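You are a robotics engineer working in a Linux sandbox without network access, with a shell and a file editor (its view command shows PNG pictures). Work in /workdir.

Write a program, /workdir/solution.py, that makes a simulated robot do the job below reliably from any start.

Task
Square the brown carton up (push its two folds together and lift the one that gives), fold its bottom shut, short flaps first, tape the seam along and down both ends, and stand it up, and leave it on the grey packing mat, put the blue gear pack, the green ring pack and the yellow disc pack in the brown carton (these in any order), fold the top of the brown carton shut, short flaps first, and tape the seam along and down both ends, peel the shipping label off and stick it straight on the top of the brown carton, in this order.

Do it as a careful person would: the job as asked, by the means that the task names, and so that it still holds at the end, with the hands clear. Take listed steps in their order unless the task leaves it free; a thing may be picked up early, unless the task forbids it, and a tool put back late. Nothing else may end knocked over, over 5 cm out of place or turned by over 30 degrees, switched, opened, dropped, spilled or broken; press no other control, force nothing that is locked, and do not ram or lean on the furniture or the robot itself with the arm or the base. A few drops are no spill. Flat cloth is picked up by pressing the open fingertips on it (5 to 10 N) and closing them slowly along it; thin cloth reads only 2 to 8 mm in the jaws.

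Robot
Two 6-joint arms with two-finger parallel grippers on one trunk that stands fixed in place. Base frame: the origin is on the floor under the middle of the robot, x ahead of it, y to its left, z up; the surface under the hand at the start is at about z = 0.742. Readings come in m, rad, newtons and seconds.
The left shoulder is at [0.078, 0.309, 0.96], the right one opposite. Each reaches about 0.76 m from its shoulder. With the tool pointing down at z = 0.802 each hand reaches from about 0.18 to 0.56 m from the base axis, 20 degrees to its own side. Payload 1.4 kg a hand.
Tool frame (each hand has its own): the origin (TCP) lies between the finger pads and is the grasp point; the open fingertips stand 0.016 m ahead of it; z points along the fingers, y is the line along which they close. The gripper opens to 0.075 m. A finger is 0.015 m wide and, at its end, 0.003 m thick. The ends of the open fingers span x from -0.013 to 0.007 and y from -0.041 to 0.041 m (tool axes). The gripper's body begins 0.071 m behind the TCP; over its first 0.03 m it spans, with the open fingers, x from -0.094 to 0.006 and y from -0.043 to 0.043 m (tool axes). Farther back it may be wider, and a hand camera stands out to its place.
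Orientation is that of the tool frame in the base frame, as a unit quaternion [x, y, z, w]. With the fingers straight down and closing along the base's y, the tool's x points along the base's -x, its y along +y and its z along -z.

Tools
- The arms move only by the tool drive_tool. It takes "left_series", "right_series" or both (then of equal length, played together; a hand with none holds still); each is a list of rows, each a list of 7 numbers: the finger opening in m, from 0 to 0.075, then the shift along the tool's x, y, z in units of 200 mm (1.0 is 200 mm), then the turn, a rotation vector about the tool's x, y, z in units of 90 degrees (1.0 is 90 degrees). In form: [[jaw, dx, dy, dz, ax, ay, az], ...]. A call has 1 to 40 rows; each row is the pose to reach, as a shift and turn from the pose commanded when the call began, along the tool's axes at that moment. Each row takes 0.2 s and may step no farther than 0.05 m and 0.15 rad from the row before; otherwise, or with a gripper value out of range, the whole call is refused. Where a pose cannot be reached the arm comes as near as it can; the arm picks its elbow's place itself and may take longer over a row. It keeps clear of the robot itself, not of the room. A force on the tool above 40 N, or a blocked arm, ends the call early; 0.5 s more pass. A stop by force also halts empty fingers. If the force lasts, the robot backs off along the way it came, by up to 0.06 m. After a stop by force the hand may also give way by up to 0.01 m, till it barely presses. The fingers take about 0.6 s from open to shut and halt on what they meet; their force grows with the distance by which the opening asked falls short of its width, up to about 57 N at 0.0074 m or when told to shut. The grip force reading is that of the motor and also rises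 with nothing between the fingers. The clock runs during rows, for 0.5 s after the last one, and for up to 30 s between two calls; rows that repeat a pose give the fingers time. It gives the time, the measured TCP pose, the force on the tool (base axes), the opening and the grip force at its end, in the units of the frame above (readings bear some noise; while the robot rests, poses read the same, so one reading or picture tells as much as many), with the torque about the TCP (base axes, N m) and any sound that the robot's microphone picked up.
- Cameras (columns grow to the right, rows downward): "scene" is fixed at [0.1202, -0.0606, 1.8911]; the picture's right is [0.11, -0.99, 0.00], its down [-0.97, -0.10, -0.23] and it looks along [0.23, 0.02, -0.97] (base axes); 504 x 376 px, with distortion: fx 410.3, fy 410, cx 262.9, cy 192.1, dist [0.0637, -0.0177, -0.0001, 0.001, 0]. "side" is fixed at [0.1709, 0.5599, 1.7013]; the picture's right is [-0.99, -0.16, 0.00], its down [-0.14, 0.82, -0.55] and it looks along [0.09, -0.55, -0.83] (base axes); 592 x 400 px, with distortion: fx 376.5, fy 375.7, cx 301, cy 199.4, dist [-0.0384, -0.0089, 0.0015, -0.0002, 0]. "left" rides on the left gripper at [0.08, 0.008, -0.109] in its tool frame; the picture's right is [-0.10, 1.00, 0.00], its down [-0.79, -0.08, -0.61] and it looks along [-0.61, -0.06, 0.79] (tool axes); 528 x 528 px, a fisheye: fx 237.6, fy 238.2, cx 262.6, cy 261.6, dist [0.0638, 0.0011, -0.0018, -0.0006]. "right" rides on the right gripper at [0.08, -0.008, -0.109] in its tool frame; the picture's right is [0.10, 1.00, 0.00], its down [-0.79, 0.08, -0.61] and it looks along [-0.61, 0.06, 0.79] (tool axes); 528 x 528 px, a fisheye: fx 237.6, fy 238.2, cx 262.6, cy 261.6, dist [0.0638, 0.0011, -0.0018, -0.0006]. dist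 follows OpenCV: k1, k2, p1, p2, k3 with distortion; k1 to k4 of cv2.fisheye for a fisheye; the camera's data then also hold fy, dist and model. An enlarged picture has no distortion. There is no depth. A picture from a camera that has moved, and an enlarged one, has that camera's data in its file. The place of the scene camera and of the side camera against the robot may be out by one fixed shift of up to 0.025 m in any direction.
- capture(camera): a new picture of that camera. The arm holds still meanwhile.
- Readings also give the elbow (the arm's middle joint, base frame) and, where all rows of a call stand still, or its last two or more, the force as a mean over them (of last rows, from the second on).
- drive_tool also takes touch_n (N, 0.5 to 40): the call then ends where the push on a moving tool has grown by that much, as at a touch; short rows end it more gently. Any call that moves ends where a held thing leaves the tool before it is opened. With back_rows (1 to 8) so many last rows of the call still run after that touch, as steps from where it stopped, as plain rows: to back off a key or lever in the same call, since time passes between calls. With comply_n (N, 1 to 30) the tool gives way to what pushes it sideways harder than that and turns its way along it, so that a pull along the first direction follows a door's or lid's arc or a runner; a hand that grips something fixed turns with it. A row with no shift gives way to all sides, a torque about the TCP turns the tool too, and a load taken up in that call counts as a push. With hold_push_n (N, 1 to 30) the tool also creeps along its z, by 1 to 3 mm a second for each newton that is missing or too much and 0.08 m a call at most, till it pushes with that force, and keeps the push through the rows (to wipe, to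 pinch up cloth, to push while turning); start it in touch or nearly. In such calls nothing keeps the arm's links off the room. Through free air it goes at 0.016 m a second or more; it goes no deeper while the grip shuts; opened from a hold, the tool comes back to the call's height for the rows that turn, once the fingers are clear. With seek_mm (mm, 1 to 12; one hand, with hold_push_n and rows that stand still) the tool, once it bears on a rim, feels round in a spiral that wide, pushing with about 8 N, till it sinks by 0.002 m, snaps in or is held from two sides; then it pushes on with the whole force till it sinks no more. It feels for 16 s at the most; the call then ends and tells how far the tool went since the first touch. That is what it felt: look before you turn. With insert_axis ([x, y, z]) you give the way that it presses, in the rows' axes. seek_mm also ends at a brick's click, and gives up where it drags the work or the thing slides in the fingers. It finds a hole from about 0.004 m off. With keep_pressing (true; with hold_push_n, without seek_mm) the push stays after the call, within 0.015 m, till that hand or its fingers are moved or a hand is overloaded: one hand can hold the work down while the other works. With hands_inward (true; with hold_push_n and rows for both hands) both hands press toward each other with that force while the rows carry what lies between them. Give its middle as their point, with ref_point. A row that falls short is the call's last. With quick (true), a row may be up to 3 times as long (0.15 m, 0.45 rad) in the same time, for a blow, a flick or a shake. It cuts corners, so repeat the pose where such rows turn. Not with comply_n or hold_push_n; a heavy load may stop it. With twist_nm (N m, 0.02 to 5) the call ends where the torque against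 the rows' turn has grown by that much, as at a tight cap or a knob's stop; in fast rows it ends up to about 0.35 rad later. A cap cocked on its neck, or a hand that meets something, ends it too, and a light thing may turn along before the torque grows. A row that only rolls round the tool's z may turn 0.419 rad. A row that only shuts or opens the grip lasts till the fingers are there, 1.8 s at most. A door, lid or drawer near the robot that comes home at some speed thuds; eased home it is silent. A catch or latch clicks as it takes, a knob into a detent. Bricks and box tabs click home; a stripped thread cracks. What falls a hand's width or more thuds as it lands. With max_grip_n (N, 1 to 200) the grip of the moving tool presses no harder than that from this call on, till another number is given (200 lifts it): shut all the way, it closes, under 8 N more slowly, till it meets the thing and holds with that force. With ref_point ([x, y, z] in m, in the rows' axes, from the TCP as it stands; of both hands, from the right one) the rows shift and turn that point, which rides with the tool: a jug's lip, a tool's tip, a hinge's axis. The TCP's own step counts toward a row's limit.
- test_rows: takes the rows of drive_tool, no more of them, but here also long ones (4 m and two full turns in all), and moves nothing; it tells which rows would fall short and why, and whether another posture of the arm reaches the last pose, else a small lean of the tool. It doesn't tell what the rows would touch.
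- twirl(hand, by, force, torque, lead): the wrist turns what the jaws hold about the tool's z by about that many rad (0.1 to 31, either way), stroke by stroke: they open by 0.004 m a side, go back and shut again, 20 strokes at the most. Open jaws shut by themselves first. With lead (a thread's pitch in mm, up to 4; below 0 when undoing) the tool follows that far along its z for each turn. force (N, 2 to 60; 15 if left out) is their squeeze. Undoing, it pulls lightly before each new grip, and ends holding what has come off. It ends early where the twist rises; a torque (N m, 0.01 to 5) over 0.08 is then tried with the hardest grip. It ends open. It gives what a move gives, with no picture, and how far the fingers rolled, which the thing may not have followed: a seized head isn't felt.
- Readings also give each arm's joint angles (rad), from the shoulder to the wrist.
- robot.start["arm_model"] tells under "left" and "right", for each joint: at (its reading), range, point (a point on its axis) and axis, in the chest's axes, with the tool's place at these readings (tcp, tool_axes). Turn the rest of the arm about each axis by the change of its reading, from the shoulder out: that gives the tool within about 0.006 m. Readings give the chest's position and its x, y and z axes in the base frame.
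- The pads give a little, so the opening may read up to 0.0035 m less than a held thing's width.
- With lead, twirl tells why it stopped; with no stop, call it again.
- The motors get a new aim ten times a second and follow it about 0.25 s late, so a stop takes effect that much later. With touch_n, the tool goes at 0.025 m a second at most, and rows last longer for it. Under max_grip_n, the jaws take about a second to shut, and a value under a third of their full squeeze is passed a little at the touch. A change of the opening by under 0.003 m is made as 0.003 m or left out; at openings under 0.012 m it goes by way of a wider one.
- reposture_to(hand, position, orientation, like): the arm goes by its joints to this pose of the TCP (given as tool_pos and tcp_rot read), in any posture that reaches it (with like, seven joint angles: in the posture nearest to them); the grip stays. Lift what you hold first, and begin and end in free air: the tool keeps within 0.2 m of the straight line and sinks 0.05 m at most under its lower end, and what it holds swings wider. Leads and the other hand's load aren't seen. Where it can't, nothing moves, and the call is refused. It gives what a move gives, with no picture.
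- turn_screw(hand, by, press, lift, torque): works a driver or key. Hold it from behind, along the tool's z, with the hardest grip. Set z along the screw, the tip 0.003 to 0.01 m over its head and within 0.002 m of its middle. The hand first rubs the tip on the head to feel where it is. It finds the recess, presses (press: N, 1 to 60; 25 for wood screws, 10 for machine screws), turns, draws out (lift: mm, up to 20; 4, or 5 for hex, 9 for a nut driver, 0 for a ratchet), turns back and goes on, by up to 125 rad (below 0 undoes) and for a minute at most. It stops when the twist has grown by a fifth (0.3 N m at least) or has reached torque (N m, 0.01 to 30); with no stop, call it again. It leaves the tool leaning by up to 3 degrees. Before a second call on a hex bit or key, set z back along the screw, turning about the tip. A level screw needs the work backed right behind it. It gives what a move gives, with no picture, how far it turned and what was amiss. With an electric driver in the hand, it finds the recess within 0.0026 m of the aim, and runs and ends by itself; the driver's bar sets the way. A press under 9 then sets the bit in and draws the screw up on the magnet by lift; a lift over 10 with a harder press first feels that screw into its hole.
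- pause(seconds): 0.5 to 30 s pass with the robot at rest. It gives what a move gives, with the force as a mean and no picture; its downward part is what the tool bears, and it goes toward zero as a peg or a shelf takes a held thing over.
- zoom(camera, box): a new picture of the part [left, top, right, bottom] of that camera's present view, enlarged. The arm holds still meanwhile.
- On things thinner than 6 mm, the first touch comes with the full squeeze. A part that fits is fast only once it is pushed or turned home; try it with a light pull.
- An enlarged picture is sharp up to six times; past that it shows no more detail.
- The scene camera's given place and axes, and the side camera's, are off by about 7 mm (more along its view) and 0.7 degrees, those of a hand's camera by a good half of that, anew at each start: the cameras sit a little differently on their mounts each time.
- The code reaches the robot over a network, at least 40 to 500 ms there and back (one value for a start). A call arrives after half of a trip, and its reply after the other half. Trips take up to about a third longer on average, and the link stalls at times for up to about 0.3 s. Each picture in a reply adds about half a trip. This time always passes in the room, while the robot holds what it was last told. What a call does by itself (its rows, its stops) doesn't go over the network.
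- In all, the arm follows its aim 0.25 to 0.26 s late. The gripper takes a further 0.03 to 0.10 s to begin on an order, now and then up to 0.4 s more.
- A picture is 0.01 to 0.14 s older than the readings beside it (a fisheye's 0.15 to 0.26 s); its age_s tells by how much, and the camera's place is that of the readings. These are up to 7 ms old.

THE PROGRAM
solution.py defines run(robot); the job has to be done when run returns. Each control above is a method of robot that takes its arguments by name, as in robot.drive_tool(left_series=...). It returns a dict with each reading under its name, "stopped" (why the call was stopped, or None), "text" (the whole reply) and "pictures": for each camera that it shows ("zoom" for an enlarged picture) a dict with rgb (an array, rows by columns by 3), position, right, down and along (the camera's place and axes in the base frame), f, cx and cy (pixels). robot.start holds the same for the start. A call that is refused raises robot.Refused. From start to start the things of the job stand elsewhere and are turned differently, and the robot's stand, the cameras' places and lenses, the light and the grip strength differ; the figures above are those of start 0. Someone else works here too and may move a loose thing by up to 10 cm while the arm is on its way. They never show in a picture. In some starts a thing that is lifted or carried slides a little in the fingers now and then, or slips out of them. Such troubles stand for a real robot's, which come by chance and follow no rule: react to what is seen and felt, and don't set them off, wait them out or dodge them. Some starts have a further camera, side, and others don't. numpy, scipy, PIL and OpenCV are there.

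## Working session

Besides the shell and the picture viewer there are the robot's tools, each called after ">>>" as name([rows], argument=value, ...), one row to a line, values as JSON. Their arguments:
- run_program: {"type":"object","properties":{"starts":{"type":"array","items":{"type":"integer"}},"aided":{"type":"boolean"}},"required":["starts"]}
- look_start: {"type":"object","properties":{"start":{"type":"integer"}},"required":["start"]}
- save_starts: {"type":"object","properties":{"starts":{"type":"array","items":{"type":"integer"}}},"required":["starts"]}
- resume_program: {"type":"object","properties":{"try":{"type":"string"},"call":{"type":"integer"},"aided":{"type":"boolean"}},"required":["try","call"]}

Start 0 reads:
time: 0.0
left_tool_pos: [0.2762, 0.4396, 0.9503]
left_tcp_rot: [-0.007, 1.0, -0.004, -0.016]
left_ft_force: [0.5, 0.1, 0.2]
left_ft_torque: [0.02, -0.03, 0.02]
left_finger_gap: 0.0751
left_gripper_force: 0.0
left_joint angles: [-0.49, 0.126, 0.0, 1.817, 1.232, 1.578, -0.476]
left_elbow: [0.1069, 0.325, 1.2218]
right_tool_pos: [0.3241, -0.224, 0.9535]
right_tcp_rot: [-0.004, 1.0, 0.009, 0.002]
right_ft_force: [1.3, -0.8, -0.2]
right_ft_torque: [0.03, 0.0, 0.01]
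right_finger_gap: 0.0751
right_gripper_force: 0.1
right_joint angles: [0.234, 0.169, 0.0, 1.745, 1.218, 1.555, 0.225]
right_elbow: [0.1229, -0.2849, 1.2201]
chest position: [-0.0, -0.0001, 0.9602]
chest axes: [[1.0, 0.0, 0.0], [0.0, 1.0, 0.0], [0.0, 0.0, 1.0]]
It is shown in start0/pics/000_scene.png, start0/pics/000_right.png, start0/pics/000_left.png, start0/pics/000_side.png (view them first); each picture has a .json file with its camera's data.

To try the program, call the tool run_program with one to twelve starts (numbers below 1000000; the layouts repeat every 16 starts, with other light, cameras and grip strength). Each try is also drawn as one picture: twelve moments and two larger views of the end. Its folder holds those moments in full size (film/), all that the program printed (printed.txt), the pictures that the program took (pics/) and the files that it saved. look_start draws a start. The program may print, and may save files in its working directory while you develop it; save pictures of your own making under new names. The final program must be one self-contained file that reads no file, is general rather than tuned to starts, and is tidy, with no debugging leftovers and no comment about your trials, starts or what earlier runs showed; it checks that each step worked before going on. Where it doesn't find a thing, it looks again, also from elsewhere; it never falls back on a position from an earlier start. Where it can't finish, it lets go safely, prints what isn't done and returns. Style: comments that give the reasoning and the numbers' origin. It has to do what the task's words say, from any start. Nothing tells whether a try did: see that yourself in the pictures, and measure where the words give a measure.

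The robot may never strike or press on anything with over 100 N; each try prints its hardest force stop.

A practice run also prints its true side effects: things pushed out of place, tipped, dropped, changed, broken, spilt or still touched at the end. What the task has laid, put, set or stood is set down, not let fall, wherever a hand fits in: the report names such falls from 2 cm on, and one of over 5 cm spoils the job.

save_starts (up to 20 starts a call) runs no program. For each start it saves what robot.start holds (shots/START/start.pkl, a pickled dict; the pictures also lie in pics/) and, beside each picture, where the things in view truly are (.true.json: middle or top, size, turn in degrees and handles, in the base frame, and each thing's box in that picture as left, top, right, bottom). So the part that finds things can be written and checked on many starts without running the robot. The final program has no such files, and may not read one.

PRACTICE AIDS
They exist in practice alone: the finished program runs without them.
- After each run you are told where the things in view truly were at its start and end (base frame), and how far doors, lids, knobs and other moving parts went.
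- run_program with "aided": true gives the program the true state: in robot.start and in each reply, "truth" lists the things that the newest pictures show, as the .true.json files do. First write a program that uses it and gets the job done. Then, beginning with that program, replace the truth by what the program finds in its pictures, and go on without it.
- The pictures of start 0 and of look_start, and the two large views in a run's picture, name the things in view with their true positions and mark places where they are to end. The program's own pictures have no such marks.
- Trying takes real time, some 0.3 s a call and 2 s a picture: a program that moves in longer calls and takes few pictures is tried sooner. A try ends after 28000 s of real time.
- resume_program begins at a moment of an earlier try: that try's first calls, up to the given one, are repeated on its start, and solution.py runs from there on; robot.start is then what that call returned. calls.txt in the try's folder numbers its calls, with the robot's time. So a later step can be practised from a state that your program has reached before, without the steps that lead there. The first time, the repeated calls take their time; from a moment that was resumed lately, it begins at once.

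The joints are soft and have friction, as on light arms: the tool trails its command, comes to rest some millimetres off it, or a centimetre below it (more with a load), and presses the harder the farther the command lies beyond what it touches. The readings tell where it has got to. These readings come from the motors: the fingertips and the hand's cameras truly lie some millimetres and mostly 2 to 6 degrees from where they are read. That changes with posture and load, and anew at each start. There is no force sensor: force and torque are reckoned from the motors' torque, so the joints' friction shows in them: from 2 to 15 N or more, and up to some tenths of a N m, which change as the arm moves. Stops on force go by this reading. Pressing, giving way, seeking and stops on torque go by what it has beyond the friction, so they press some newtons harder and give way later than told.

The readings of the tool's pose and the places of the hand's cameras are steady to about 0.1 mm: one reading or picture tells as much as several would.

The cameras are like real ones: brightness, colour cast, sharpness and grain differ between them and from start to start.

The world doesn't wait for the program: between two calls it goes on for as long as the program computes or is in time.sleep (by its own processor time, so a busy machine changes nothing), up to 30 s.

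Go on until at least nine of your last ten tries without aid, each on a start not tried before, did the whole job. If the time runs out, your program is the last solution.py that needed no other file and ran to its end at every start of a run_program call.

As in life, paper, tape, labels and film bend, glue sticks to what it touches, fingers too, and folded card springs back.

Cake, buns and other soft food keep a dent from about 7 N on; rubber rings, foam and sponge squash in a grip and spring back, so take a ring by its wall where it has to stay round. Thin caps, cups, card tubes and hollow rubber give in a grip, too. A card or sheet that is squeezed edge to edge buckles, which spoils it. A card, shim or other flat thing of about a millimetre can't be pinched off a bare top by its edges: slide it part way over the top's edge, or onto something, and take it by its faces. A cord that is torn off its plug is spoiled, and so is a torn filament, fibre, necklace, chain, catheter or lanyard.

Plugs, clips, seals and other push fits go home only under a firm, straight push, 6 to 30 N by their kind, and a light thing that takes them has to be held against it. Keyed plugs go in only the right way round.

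```bash
cd /workdir; ls -laR . | head -50; cat start0/pics/*.json; nproc; free -g; python3 -c "import cv2, scipy, numpy; print(cv2.__version__, scipy.__version__, numpy.__version__)"
```

```text
.:
total 16
drwxr-xr-x  4 agent agent 4096 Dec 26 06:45 .
drwxr-xr-x 22 root  root  4096 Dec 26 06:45 ..
drwxr-xr-x  2 agent agent 4096 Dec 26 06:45 pics
drwxr-xr-x  3 agent agent 4096 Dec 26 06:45 start0

./pics:
total 8
drwxr-xr-x 2 agent agent 4096 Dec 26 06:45 .
drwxr-xr-x 4 agent agent 4096 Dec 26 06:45 ..

./start0:
total 12
drwxr-xr-x 3 agent agent 4096 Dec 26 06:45 .
drwxr-xr-x 4 agent agent 4096 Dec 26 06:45 ..
drwxr-xr-x 2 agent agent 4096 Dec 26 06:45 pics

./start0/pics:
total 1340
drwxr-xr-x 2 agent agent   4096 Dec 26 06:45 .
drwxr-xr-x 3 agent agent   4096 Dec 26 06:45 ..
-rw-r--r-- 1 agent agent    275 Jan  1  1970 000_left.json
-rw-r--r-- 1 agent agent 333285 Jan  1  1970 000_left.png
-rw-r--r-- 1 agent agent    275 Jan  1  1970 000_right.json
-rw-r--r-- 1 agent agent 353028 Jan  1  1970 000_right.png
-rw-r--r-- 1 agent agent    276 Jan  1  1970 000_scene.json
-rw-r--r-- 1 agent agent 295387 Jan  1  1970 000_scene.png
-rw-r--r-- 1 agent agent    277 Jan  1  1970 000_side.json
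-rw-r--r-- 1 agent agent 354936 Jan  1  1970 000_side.png
{"position": [0.1991, 0.4478, 1.0613], "right": [0.0824, 0.9966, -0.0117], "down": [0.8061, -0.0597, 0.5888], "along": [0.586, -0.058, -0.8082], "f": 237.6, "cx": 262.6, "cy": 261.6, "fy": 238.2, "dist": [0.0638, 0.0011, -0.0018, -0.0006], "model": "fisheye", "age_s": 0.247}{"position": [0.2437, -0.2355, 1.0623], "right": [-0.1074, 0.9941, 0.0169], "down": [0.7836, 0.0742, 0.6168], "along": [0.612, 0.0794, -0.7869], "f": 237.6, "cx": 262.6, "cy": 261.6, "fy": 238.2, "dist": [0.0638, 0.0011, -0.0018, -0.0006], "model": "fisheye", "age_s": 0.211}{"position": [0.1202, -0.0606, 1.8911], "right": [0.1063, -0.9943, 0.0], "down": [-0.967, -0.1034, -0.2327], "along": [0.2314, 0.0247, -0.9725], "f": 410.3, "cx": 262.9, "cy": 192.1, "fy": 410.0, "dist": [0.0637, -0.0177, -0.0001, 0.001, 0], "model": "radial", "age_s": 0.037}{"position": [0.1709, 0.5599, 1.7013], "right": [-0.9866, -0.1633, 0.0], "down": [-0.136, 0.8214, -0.5539], "along": [0.0905, -0.5465, -0.8326], "f": 376.5, "cx": 301.0, "cy": 199.4, "fy": 375.7, "dist": [-0.0384, -0.0089, 0.0015, -0.0002, 0], "model": "radial", "age_s": 0.07}2
               total        used        free      shared  buff/cache   available
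Mem:               3           0           3           0           0           3
Swap:              0           0           0
4.12.0 1.16.1 2.3.5
```

View /workdir/start0/pics/000_scene.png

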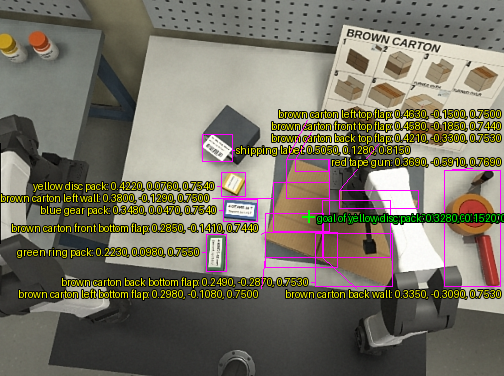

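View /workdir/start0/pics/000_side.png

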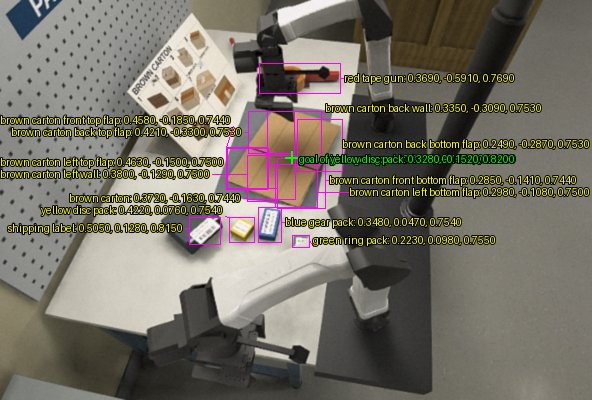

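View /workdir/start0/pics/000_left.png

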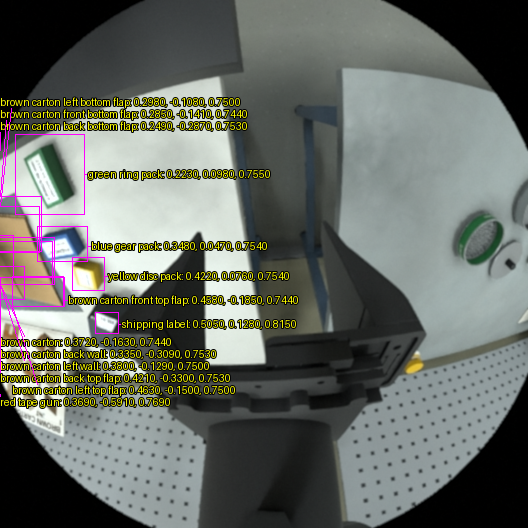

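View /workdir/start0/pics/000_right.png

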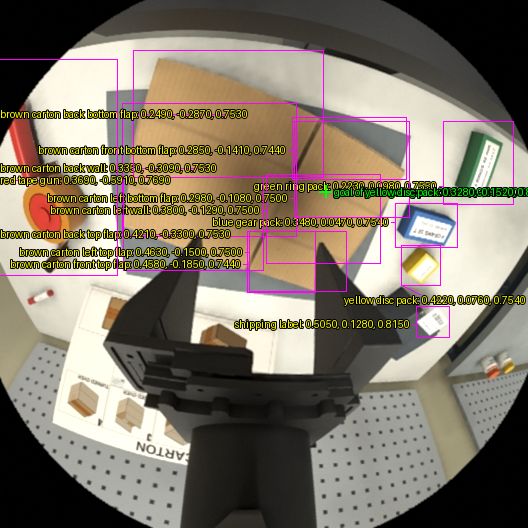

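>>> save_starts(starts=[0,1,2,3,4,5,6,7,8,9,10,11,12,13,14,15])

```text
shots/0: start.pkl, pics/000_scene.true.json, pics/000_right.true.json, pics/000_left.true.json, pics/000_side.true.json
shots/1: start.pkl, pics/000_scene.true.json, pics/000_right.true.json, pics/000_left.true.json, pics/000_side.true.json
shots/2: start.pkl, pics/000_scene.true.json, pics/000_right.true.json, pics/000_left.true.json, pics/000_side.true.json
shots/3: start.pkl, pics/000_scene.true.json, pics/000_right.true.json, pics/000_left.true.json, pics/000_side.true.json
shots/4: start.pkl, pics/000_scene.true.json, pics/000_right.true.json, pics/000_left.true.json, pics/000_side.true.json
shots/5: start.pkl, pics/000_scene.true.json, pics/000_right.true.json, pics/000_left.true.json, pics/000_side.true.json
shots/6: start.pkl, pics/000_scene.true.json, pics/000_right.true.json, pics/000_left.true.json, pics/000_side.true.json
shots/7: start.pkl, pics/000_scene.true.json, pics/000_right.true.json, pics/000_left.true.json, pics/000_side.true.json
shots/8: start.pkl, pics/000_scene.true.json, pics/000_right.true.json, pics/000_left.true.json, pics/000_side.true.json
shots/9: start.pkl, pics/000_scene.true.json, pics/000_right.true.json, pics/000_left.true.json, pics/000_side.true.json
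shots/10: start.pkl, pics/000_scene.true.json, pics/000_right.true.json, pics/000_left.true.json, pics/000_side.true.json
shots/11: start.pkl, pics/000_scene.true.json, pics/000_right.true.json, pics/000_left.true.json, pics/000_side.true.json
shots/12: start.pkl, pics/000_scene.true.json, pics/000_right.true.json, pics/000_left.true.json, pics/000_side.true.json
shots/13: start.pkl, pics/000_scene.true.json, pics/000_right.true.json, pics/000_left.true.json, pics/000_side.true.json
shots/14: start.pkl, pics/000_scene.true.json, pics/000_right.true.json, pics/000_left.true.json, pics/000_side.true.json
shots/15: start.pkl, pics/000_scene.true.json, pics/000_right.true.json, pics/000_left.true.json, pics/000_side.true.json
```

```bash
cd /workdir; ls shots/0 shots/0/pics; cat shots/0/pics/000_scene.true.json; python3 -c "
import pickle
d=pickle.load(open('shots/0/start.pkl','rb'))
for k,v in d.items():
    if k=='pictures':
        for c,p in v.items(): print(c,{a:(b.shape if a=='rgb' else b) for a,b in p.items()})
    else: print(k,v)
"
```

```text
shots/0:
pics
start.pkl

shots/0/pics:
000_left.json
000_left.png
000_left.true.json
000_right.json
000_right.png
000_right.true.json
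000_scene.json
000_scene.png
000_scene.true.json
000_side.json
000_side.png
000_side.true.json
{"time_s": 0.0, "things": [{"name": "brown carton", "centre": [0.372, -0.163, 0.744], "size": [0.22, 0.101, 0.004], "yaw": -104.0, "tilt": 0, "foot_top_z": [0.742, 0.745]}, {"name": "grey packing mat", "top": [0.385, -0.25, 0.742], "size": [0.42, 0.31], "yaw": -90.0}, {"name": "blue gear pack", "centre": [0.348, 0.047, 0.754], "size": [0.092, 0.048, 0.028], "yaw": -89.0, "tilt": 0, "foot_top_z": [0.74, 0.768], "box": [223, 199, 257, 221]}, {"name": "brown carton inside", "top": [0.328, -0.152, 0.82], "size": [0.208, 0.138], "yaw": -104.0}, {"name": "green ring pack", "centre": [0.223, 0.098, 0.755], "size": [0.094, 0.048, 0.03], "yaw": -176.0, "tilt": 0, "foot_top_z": [0.74, 0.77], "box": [206, 234, 226, 271]}, {"name": "yellow disc pack", "centre": [0.422, 0.076, 0.754], "size": [0.05, 0.05, 0.028], "yaw": -21.0, "tilt": 0, "foot_top_z": [0.74, 0.768], "box": [221, 172, 245, 196]}, {"name": "shipping label", "centre": [0.505, 0.128, 0.815], "size": [0.072, 0.046, 0.0], "yaw": -121.0, "tilt": 0, "foot_top_z": [0.815, 0.816], "box": [202, 134, 232, 161]}, {"name": "brown carton back wall", "centre": [0.335, -0.309, 0.753], "moves": "turns", "axis": [-0.97, 0.25, 0.0], "pivot": [0.308, -0.415, 0.751], "now": 178.0, "shut_open": [90.0, 0.0], "box": [322, 200, 390, 257]}, {"name": "brown carton back bottom flap", "centre": [0.249, -0.287, 0.753], "handles": [[0.211, -0.314, 0.753]], "moves": "turns", "axis": [-0.25, -0.97, 0.0], "pivot": [0.286, -0.296, 0.753], "now": 0.0, "shut_open": [90.0, 0.0], "box": [315, 233, 392, 286]}, {"name": "brown carton front bottom flap", "centre": [0.285, -0.141, 0.744], "handles": [[0.265, -0.1, 0.744]], "moves": "turns", "axis": [0.25, 0.97, 0.0],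 "pivot": [0.323, -0.151, 0.744], "now": 0.0, "shut_open": [90.0, 0.0], "box": [265, 232, 337, 267]}, {"name": "brown carton left wall", "centre": [0.38, -0.129, 0.75], "moves": "turns", "axis": [-0.97, 0.25, 0.0], "pivot": [0.362, -0.202, 0.751], "now": 2.0, "shut_open": [90.0, 0.0], "box": [273, 182, 329, 231]}, {"name": "brown carton left bottom flap", "centre": [0.298, -0.108, 0.75], "handles": [[0.263, -0.124, 0.751]], "moves": "turns", "axis": [-0.25, -0.97, 0.03], "pivot": [0.335, -0.118, 0.75], "now": 0.0, "shut_open": [90.0, 0.0], "box": [265, 213, 323, 257]}, {"name": "brown carton back top flap", "centre": [0.421, -0.33, 0.753], "handles": [[0.45, -0.338, 0.753]], "moves": "turns", "axis": [0.25, 0.97, 0.0], "pivot": [0.384, -0.321, 0.753], "now": 0.0, "shut_open": [90.0, 0.0], "box": [339, 190, 418, 208]}, {"name": "brown carton front top flap", "centre": [0.458, -0.185, 0.744], "handles": [[0.487, -0.192, 0.744]], "moves": "turns", "axis": [-0.25, -0.97, 0.0], "pivot": [0.421, -0.176, 0.744], "now": 0.0, "shut_open": [90.0, 0.0], "box": [295, 159, 328, 171]}, {"name": "brown carton left top flap", "centre": [0.463, -0.15, 0.75], "handles": [[0.491, -0.157, 0.75]], "moves": "turns", "axis": [0.25, 0.97, -0.03], "pivot": [0.426, -0.141, 0.75], "now": 0.0, "shut_open": [90.0, 0.0], "box": [286, 159, 329, 198]}, {"name": "red tape gun", "centre": [0.369, -0.591, 0.769], "size": [0.307, 0.125, 0.058], "yaw": 10.0, "tilt": 0, "foot_top_z": [0.74, 0.798], "handles": [[0.28, -0.624, 0.769]], "box": [444, 170, 500, 286]}]}stopped None
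text time: 0.0
left_tool_pos: [0.2762, 0.4396, 0.9503]
left_tcp_rot: [-0.007, 1.0, -0.004, -0.016]
left_ft_force: [0.5, 0.1, 0.2]
left_ft_torque: [0.02, -0.03, 0.02]
left_finger_gap: 0.0751
left_gripper_force: 0.0
left_joint angles: [-0.49, 0.126, 0.0, 1.817, 1.232, 1.578, -0.476]
left_elbow: [0.1069, 0.325, 1.2218]
right_tool_pos: [0.3241, -0.224, 0.9535]
right_tcp_rot: [-0.004, 1.0, 0.009, 0.002]
right_ft_force: [1.3, -0.8, -0.2]
right_ft_torque: [0.03, 0.0, 0.01]
right_finger_gap: 0.0751
right_gripper_force: 0.1
right_joint angles: [0.234, 0.169, 0.0, 1.745, 1.218, 1.555, 0.225]
right_elbow: [0.1229, -0.2849, 1.2201]
chest position: [-0.0, -0.0001, 0.9602]
chest axes: [[1.0, 0.0, 0.0], [0.0, 1.0, 0.0], [0.0, 0.0, 1.0]]
time 0.0
left_tool_pos [0.2762, 0.4396, 0.9503]
left_tcp_rot [-0.007, 1.0, -0.004, -0.016]
left_ft_force [0.5, 0.1, 0.2]
left_ft_torque [0.02, -0.03, 0.02]
left_finger_gap 0.0751
left_gripper_force 0.0
left_joint angles [-0.49, 0.126, 0.0, 1.817, 1.232, 1.578, -0.476]
left_elbow [0.1069, 0.325, 1.2218]
right_tool_pos [0.3241, -0.224, 0.9535]
right_tcp_rot [-0.004, 1.0, 0.009, 0.002]
right_ft_force [1.3, -0.8, -0.2]
right_ft_torque [0.03, 0.0, 0.01]
right_finger_gap 0.0751
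right_gripper_force 0.1
right_joint angles [0.234, 0.169, 0.0, 1.745, 1.218, 1.555, 0.225]
right_elbow [0.1229, -0.2849, 1.2201]
chest position [-0.0, -0.0001, 0.9602]
chest axes [[1.0, 0.0, 0.0], [0.0, 1.0, 0.0], [0.0, 0.0, 1.0]]
scene {'position': array([ 0.1202, -0.0606,  1.8911]), 'right': array([ 0.1063, -0.9943,  0.    ]), 'down': array([-0.967 , -0.1034, -0.2327]), 'along': array([ 0.2314,  0.0247, -0.9725]), 'f': 410.3, 'cx': 262.9, 'cy': 192.1, 'fy': 410.0, 'dist': array([ 0.0637, -0.0177, -0.0001,  0.001 ,  0.    ]), 'model': 'radial', 'age_s': 0.037, 'rgb': (376, 504, 3)}
right {'position': array([ 0.2437, -0.2355,  1.0623]), 'right': array([-0.1074,  0.9941,  0.0169]), 'down': array([0.7836, 0.0742, 0.6168]), 'along': array([ 0.612 ,  0.0794, -0.7869]), 'f': 237.6, 'cx': 262.6, 'cy': 261.6, 'fy': 238.2, 'dist': array([ 0.0638,  0.0011, -0.0018, -0.0006]), 'model': 'fisheye', 'age_s': 0.211, 'rgb': (528, 528, 3)}
left {'position': array([0.1991, 0.4478, 1.0613]), 'right': array([ 0.0824,  0.9966, -0.0117]), 'down': array([ 0.8061, -0.0597,  0.5888]), 'along': array([ 0.586 , -0.058 , -0.8082]), 'f': 237.6, 'cx': 262.6, 'cy': 261.6, 'fy': 238.2, 'dist': array([ 0.0638,  0.0011, -0.0018, -0.0006]), 'model': 'fisheye', 'age_s': 0.247, 'rgb': (528, 528, 3)}
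side {'position': array([0.1709, 0.5599, 1.7013]), 'right': array([-0.9866, -0.1633,  0.    ]), 'down': array([-0.136 ,  0.8214, -0.5539]), 'along': array([ 0.0905, -0.5465, -0.8326]), 'f': 376.5, 'cx': 301.0, 'cy': 199.4, 'fy': 375.7, 'dist': array([-0.0384, -0.0089,  0.0015, -0.0002,  0.    ]), 'model': 'radial', 'age_s': 0.07, 'rgb': (400, 592, 3)}
arm_model {'left': {'at': [-0.49096, 0.12566, 0.0, 1.81602, 1.23168, 1.57708, -0.47647], 'range': [[-2.58309, 3.01942], [-1.53589, 2.05949], [0.0, 0.0], [0.03491, 3.05433], [-1.53589, 1.53589], [0.03491, 3.10669], [-2.05949, 2.05949]], 'point': [[0.06, 0.3, -0.0409], [0.0776, 0.3094, 0.0], [0.0776, 0.3094, 0.0], [0.1068, 0.325, 0.2619], [0.3274, 0.4429, 0.229], [0.3601, 0.4604, 0.1538], [0.3242, 0.4415, 0.1198]], 'axis': [[0.0, 0.0, -1.0], [-0.4714, 0.8819, 0.0], [0.0, 0.0, 0.0], [-0.4714, 0.8819, 0.0], [-0.4714, 0.8819, 0.0], [0.8815, 0.4712, -0.0318], [0.031, 0.0094, 0.9995]], 'slides': [False, False, False, False, False, False, False], 'tcp': [0.2762, 0.4396, -0.0098], 'tool_axes': [[-0.9994, -0.0142, 0.0311], [-0.0145, 0.9999, -0.009], [-0.031, -0.0094, -0.9995]]}, 'right': {'at': [0.23457, 0.16965, 0.0, 1.74568, 1.21894, 1.55474, 0.2255], 'range': [[-2.58309, 3.01942], [-1.53589, 2.05949], [0.0, 0.0], [0.03491, 3.05433], [-1.53589, 1.53589], [0.03491, 3.10669], [-2.05949, 2.05949]], 'point': [[0.06, -0.3, -0.0409], [0.0794, -0.2953, 0.0], [0.0794, -0.2953, 0.0], [0.1228, -0.285, 0.2602], [0.3668, -0.2267, 0.2339], [0.4057, -0.2174, 0.1602], [0.3674, -0.226, 0.1246]], 'axis': [[0.0, 0.0, 1.0], [-0.2324, 0.9726, 0.0], [0.0, 0.0, 0.0], [-0.2324, 0.9726, 0.0], [-0.2324, 0.9726, 0.0], [-0.9726, -0.2324, -0.0072], [0.0033, 0.0172, -0.9998]], 'slides': [False, False, False, False, False, False, False], 'tcp': [0.3239, -0.2241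, -0.0065], 'tool_axes': [[-1.0, -0.0091, -0.0034], [-0.0092, 0.9998, 0.0172], [0.0033, 0.0172, -0.9998]]}}
```

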